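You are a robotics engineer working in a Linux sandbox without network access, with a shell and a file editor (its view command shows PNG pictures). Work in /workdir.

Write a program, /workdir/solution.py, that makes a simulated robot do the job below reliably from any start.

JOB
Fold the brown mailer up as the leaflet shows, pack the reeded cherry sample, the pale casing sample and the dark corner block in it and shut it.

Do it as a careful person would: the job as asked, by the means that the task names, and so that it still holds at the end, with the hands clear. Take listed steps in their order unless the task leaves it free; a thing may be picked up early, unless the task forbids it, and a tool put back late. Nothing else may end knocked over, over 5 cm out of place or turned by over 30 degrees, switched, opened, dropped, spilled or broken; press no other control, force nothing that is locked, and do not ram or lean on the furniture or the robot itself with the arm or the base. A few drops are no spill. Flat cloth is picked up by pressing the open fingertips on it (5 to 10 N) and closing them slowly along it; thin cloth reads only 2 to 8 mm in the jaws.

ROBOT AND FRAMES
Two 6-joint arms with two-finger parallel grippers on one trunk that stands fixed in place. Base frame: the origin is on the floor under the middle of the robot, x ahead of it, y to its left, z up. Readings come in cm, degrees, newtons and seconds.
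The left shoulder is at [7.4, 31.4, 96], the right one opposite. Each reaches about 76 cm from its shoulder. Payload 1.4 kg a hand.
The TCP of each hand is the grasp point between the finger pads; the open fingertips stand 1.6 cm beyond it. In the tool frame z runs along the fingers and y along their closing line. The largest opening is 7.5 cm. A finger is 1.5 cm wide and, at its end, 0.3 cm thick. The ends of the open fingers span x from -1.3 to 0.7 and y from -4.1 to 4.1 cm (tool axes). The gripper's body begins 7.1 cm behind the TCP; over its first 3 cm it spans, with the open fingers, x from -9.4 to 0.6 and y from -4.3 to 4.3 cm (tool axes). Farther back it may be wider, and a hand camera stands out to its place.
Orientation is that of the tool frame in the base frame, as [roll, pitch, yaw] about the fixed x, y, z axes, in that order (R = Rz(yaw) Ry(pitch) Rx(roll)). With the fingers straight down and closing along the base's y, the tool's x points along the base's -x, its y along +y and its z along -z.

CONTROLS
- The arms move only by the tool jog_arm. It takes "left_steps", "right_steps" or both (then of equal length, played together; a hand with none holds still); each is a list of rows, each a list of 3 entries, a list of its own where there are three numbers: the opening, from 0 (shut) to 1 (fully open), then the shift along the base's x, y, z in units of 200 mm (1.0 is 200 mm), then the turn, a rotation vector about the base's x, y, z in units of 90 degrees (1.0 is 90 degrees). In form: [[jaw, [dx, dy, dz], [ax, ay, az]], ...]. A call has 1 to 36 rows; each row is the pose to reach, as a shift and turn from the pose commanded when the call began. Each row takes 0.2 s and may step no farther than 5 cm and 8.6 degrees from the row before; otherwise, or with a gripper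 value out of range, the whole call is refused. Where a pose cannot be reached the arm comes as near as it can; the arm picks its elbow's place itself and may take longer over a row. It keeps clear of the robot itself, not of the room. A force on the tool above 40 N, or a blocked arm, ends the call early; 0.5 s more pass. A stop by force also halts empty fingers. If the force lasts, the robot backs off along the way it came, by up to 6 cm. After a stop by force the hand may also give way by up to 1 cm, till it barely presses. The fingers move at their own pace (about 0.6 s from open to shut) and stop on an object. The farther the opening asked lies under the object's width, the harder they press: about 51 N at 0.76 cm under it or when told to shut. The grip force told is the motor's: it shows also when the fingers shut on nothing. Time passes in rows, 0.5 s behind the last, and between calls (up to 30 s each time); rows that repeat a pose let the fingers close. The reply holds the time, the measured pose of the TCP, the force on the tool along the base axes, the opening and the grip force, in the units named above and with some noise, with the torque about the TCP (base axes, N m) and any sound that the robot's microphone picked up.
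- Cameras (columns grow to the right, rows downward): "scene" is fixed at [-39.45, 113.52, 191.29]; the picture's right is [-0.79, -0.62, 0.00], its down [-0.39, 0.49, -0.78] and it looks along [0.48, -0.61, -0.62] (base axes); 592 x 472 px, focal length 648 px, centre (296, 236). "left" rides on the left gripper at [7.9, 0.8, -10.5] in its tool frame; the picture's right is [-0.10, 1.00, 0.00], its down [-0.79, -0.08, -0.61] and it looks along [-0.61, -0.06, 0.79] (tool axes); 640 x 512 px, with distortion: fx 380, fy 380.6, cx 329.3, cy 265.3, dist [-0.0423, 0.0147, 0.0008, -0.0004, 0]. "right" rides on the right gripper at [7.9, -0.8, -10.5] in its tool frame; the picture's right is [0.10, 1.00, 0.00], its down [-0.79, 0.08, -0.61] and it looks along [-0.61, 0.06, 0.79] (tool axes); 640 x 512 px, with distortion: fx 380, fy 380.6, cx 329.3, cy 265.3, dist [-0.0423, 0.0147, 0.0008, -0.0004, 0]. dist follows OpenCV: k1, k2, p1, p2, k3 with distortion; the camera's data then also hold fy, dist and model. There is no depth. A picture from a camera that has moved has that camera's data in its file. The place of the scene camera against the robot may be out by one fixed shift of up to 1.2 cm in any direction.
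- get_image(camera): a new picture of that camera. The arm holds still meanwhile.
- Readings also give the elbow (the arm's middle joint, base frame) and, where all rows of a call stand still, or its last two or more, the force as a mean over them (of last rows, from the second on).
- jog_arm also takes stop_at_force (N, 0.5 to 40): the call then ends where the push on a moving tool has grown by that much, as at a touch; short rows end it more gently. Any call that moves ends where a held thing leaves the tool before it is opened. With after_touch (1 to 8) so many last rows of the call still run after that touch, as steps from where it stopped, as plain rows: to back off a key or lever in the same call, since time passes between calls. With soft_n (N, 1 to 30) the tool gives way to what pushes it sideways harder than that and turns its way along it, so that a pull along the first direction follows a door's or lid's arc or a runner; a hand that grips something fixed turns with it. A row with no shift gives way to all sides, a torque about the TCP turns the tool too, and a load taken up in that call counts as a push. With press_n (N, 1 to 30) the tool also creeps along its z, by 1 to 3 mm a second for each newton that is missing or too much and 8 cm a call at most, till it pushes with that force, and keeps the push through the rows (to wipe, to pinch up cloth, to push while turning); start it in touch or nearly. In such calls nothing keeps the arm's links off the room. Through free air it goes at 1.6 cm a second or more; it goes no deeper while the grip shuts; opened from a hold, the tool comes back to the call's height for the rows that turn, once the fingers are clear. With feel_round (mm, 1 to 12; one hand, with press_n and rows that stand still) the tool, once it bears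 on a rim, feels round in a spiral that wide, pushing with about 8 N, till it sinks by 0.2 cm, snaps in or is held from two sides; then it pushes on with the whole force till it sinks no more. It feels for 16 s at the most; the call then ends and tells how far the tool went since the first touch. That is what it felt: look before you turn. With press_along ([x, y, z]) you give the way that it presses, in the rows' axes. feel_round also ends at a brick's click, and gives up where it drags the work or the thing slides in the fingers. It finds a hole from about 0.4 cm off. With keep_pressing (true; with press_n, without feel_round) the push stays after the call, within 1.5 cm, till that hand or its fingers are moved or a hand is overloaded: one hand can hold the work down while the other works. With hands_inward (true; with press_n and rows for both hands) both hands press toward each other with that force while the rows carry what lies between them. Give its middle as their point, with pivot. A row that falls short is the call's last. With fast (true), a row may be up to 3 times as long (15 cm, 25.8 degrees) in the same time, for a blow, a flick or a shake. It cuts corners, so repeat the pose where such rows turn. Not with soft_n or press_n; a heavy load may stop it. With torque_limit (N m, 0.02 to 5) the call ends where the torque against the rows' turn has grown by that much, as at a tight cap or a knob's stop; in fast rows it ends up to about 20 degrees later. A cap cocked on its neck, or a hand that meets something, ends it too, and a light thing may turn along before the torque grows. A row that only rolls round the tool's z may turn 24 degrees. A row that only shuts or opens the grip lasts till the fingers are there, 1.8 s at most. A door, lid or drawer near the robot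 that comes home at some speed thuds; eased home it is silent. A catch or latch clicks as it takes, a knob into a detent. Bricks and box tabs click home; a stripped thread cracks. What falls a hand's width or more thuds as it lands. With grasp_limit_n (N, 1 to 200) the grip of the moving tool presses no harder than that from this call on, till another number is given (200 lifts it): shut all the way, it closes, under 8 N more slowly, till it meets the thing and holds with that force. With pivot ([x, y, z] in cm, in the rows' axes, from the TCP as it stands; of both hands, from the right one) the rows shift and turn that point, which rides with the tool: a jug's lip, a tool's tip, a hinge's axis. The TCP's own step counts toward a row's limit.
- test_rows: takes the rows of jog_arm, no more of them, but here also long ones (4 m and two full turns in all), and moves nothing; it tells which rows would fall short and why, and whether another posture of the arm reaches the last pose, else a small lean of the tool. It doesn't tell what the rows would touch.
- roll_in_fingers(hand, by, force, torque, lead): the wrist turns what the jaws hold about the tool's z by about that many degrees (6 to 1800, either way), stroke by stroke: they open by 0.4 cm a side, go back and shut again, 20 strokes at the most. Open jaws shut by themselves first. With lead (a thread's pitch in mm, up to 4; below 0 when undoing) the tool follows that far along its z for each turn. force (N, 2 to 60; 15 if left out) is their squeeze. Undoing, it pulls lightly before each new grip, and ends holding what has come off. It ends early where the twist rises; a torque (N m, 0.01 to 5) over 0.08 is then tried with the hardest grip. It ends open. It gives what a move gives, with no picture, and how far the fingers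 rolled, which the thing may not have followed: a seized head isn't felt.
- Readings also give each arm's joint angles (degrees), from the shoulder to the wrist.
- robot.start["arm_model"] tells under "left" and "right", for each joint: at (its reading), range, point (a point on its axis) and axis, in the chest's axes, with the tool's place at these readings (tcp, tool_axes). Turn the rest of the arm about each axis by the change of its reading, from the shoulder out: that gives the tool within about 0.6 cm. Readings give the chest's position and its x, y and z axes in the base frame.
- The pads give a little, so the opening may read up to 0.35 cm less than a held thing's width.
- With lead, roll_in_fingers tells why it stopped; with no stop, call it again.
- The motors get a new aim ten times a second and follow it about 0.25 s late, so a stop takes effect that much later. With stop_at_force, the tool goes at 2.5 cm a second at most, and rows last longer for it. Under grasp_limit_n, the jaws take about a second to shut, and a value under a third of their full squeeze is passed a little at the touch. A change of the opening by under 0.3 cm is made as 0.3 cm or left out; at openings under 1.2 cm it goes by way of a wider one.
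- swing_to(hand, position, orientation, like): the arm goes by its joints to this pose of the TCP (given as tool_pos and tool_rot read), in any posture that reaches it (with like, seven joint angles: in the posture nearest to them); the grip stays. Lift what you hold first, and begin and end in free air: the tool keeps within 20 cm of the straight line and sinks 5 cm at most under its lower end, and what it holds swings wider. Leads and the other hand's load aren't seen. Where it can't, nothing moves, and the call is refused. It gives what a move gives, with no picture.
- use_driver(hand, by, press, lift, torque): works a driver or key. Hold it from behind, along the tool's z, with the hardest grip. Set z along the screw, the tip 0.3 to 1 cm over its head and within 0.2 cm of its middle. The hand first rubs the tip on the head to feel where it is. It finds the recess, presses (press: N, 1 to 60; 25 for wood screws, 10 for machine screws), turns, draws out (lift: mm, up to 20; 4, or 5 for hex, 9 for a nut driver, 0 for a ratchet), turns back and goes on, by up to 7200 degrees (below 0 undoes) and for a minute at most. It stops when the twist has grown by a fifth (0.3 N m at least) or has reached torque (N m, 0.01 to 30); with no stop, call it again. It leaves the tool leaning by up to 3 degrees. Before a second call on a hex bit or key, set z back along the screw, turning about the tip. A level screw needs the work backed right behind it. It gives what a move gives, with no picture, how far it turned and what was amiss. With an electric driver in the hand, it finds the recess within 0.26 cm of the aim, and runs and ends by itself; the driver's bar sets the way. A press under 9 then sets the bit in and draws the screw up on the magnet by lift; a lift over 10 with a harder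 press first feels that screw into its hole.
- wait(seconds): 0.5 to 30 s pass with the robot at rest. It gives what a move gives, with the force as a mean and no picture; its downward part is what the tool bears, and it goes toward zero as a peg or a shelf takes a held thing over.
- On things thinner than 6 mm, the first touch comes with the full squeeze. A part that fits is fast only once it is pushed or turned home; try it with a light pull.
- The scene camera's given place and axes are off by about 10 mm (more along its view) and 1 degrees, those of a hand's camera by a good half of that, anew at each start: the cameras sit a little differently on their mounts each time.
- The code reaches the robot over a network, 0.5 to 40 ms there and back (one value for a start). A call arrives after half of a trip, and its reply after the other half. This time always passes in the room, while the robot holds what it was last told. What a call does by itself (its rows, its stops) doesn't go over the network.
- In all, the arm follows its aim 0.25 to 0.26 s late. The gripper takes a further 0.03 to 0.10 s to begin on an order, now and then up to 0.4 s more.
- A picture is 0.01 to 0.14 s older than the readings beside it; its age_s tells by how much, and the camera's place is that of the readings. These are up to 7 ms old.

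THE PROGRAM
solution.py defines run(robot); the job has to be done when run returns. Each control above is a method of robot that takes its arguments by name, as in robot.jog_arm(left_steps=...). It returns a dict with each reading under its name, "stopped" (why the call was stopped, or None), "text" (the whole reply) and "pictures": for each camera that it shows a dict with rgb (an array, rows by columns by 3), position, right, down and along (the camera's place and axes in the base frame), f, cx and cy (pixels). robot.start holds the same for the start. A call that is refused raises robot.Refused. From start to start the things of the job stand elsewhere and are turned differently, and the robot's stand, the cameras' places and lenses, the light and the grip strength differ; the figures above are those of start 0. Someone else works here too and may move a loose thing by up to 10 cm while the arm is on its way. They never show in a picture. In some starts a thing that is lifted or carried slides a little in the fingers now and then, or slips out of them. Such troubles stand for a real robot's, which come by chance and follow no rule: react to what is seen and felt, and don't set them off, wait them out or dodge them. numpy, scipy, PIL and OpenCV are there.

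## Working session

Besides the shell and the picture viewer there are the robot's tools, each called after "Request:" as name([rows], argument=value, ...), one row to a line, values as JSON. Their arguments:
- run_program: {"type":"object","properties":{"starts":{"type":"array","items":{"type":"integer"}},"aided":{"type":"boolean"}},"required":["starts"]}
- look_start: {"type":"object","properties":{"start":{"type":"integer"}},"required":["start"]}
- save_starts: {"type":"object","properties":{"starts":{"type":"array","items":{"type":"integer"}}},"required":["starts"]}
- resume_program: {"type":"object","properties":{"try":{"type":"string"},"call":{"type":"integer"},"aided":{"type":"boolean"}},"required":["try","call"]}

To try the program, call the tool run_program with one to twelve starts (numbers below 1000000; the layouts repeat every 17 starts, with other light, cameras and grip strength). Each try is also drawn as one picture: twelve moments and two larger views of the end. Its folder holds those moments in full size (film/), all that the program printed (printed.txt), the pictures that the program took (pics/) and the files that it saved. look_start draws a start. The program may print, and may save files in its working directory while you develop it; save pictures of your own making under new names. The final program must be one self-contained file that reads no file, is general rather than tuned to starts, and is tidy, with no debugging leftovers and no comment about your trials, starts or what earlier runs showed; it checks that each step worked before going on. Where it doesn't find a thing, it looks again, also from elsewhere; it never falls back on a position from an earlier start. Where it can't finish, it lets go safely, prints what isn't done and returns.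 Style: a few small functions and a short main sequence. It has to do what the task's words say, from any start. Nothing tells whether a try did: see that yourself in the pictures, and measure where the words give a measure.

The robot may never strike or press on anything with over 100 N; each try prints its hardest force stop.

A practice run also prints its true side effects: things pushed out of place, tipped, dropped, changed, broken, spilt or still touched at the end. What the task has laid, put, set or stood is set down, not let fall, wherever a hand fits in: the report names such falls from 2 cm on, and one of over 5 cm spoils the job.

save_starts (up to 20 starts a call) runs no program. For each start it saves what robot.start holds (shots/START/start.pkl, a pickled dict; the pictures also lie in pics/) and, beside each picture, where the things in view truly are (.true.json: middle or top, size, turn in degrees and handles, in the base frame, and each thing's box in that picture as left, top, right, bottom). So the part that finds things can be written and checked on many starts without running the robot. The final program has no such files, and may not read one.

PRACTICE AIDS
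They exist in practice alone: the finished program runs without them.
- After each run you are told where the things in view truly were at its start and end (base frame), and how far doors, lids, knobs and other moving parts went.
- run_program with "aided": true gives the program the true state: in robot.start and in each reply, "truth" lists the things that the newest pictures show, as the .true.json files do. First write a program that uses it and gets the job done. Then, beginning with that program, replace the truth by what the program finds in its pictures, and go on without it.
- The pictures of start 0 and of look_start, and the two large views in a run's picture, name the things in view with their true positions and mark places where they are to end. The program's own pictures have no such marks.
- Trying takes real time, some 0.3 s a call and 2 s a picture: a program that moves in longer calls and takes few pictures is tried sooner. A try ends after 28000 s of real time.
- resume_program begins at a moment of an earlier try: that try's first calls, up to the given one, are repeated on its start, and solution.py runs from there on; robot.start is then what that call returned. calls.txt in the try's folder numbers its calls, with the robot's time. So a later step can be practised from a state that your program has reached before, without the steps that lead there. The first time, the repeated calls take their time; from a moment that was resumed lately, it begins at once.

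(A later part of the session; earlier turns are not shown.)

View /workdir/runs/128_start78/film.png

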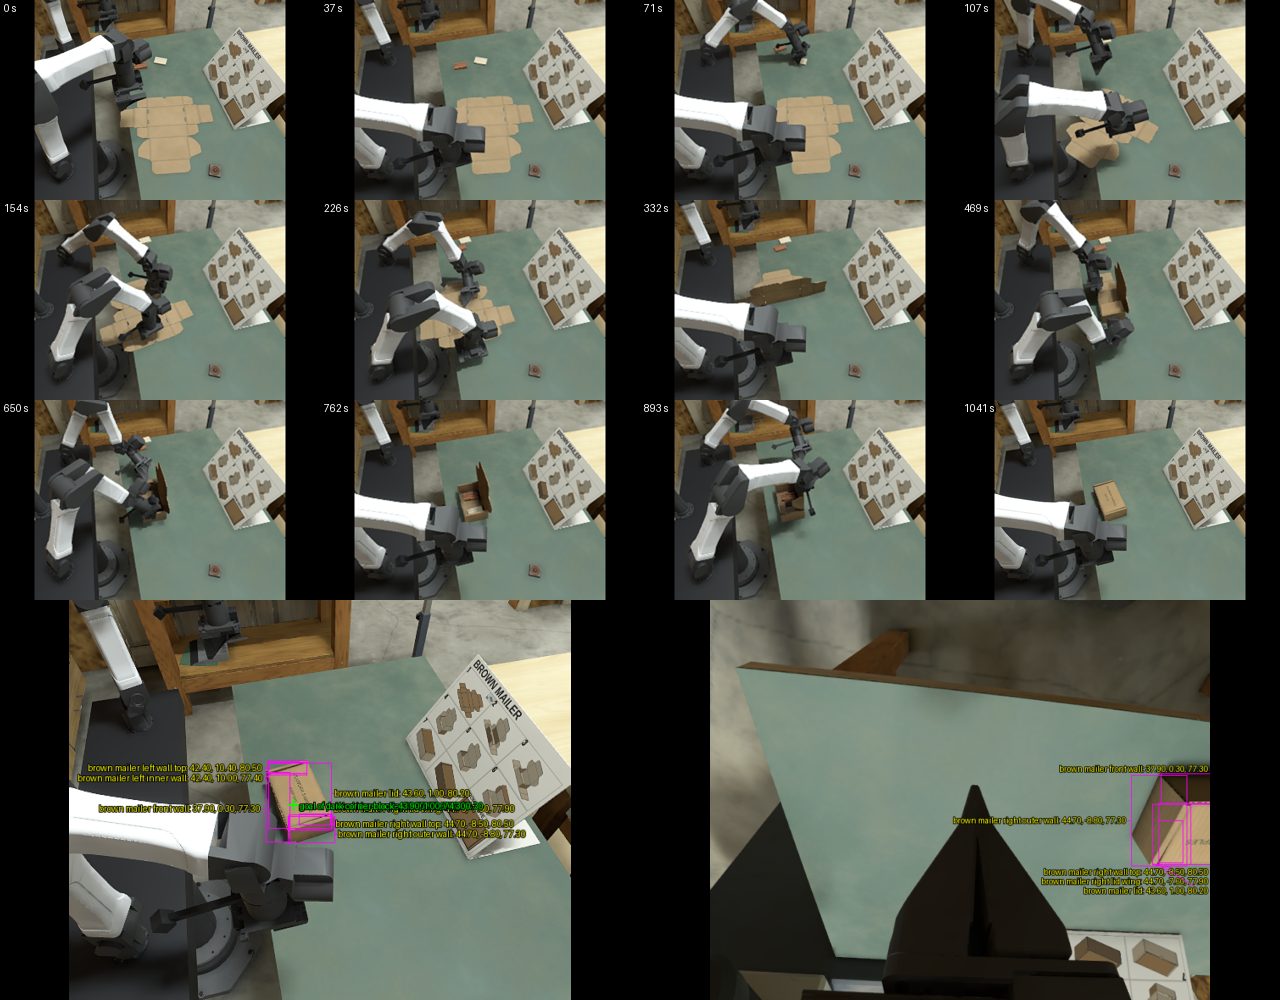

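View /workdir/runs/128_start86/film.png

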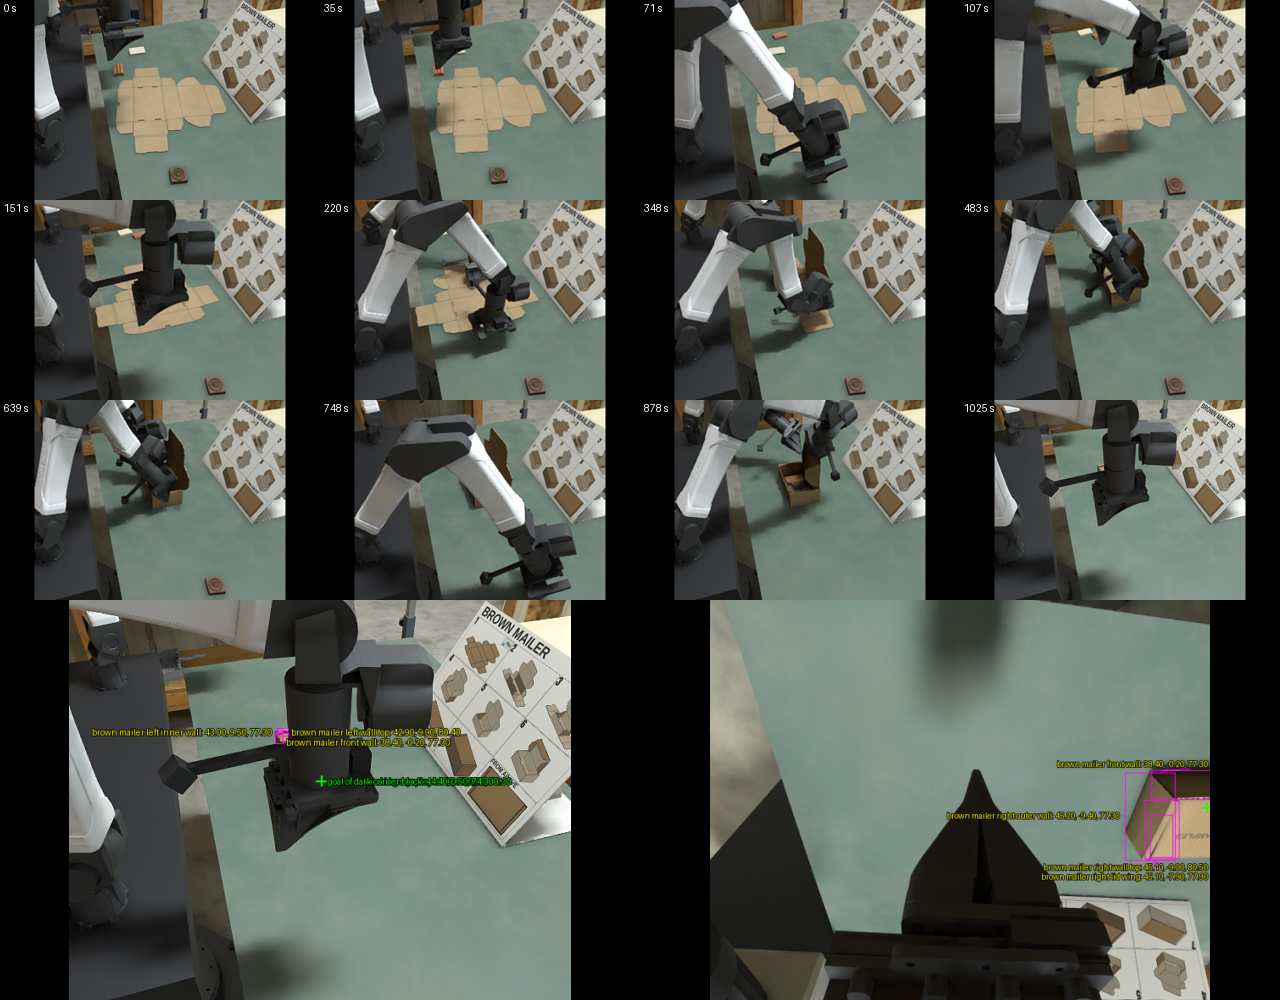

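```bash
cd /workdir && cmp solution.py dev/fallback_127.py && echo "solution.py unchanged" && ls runs/128_start78
```

```text
solution.py unchanged
calls.txt
film
film.png
pics
printed.txt
solution.py
```

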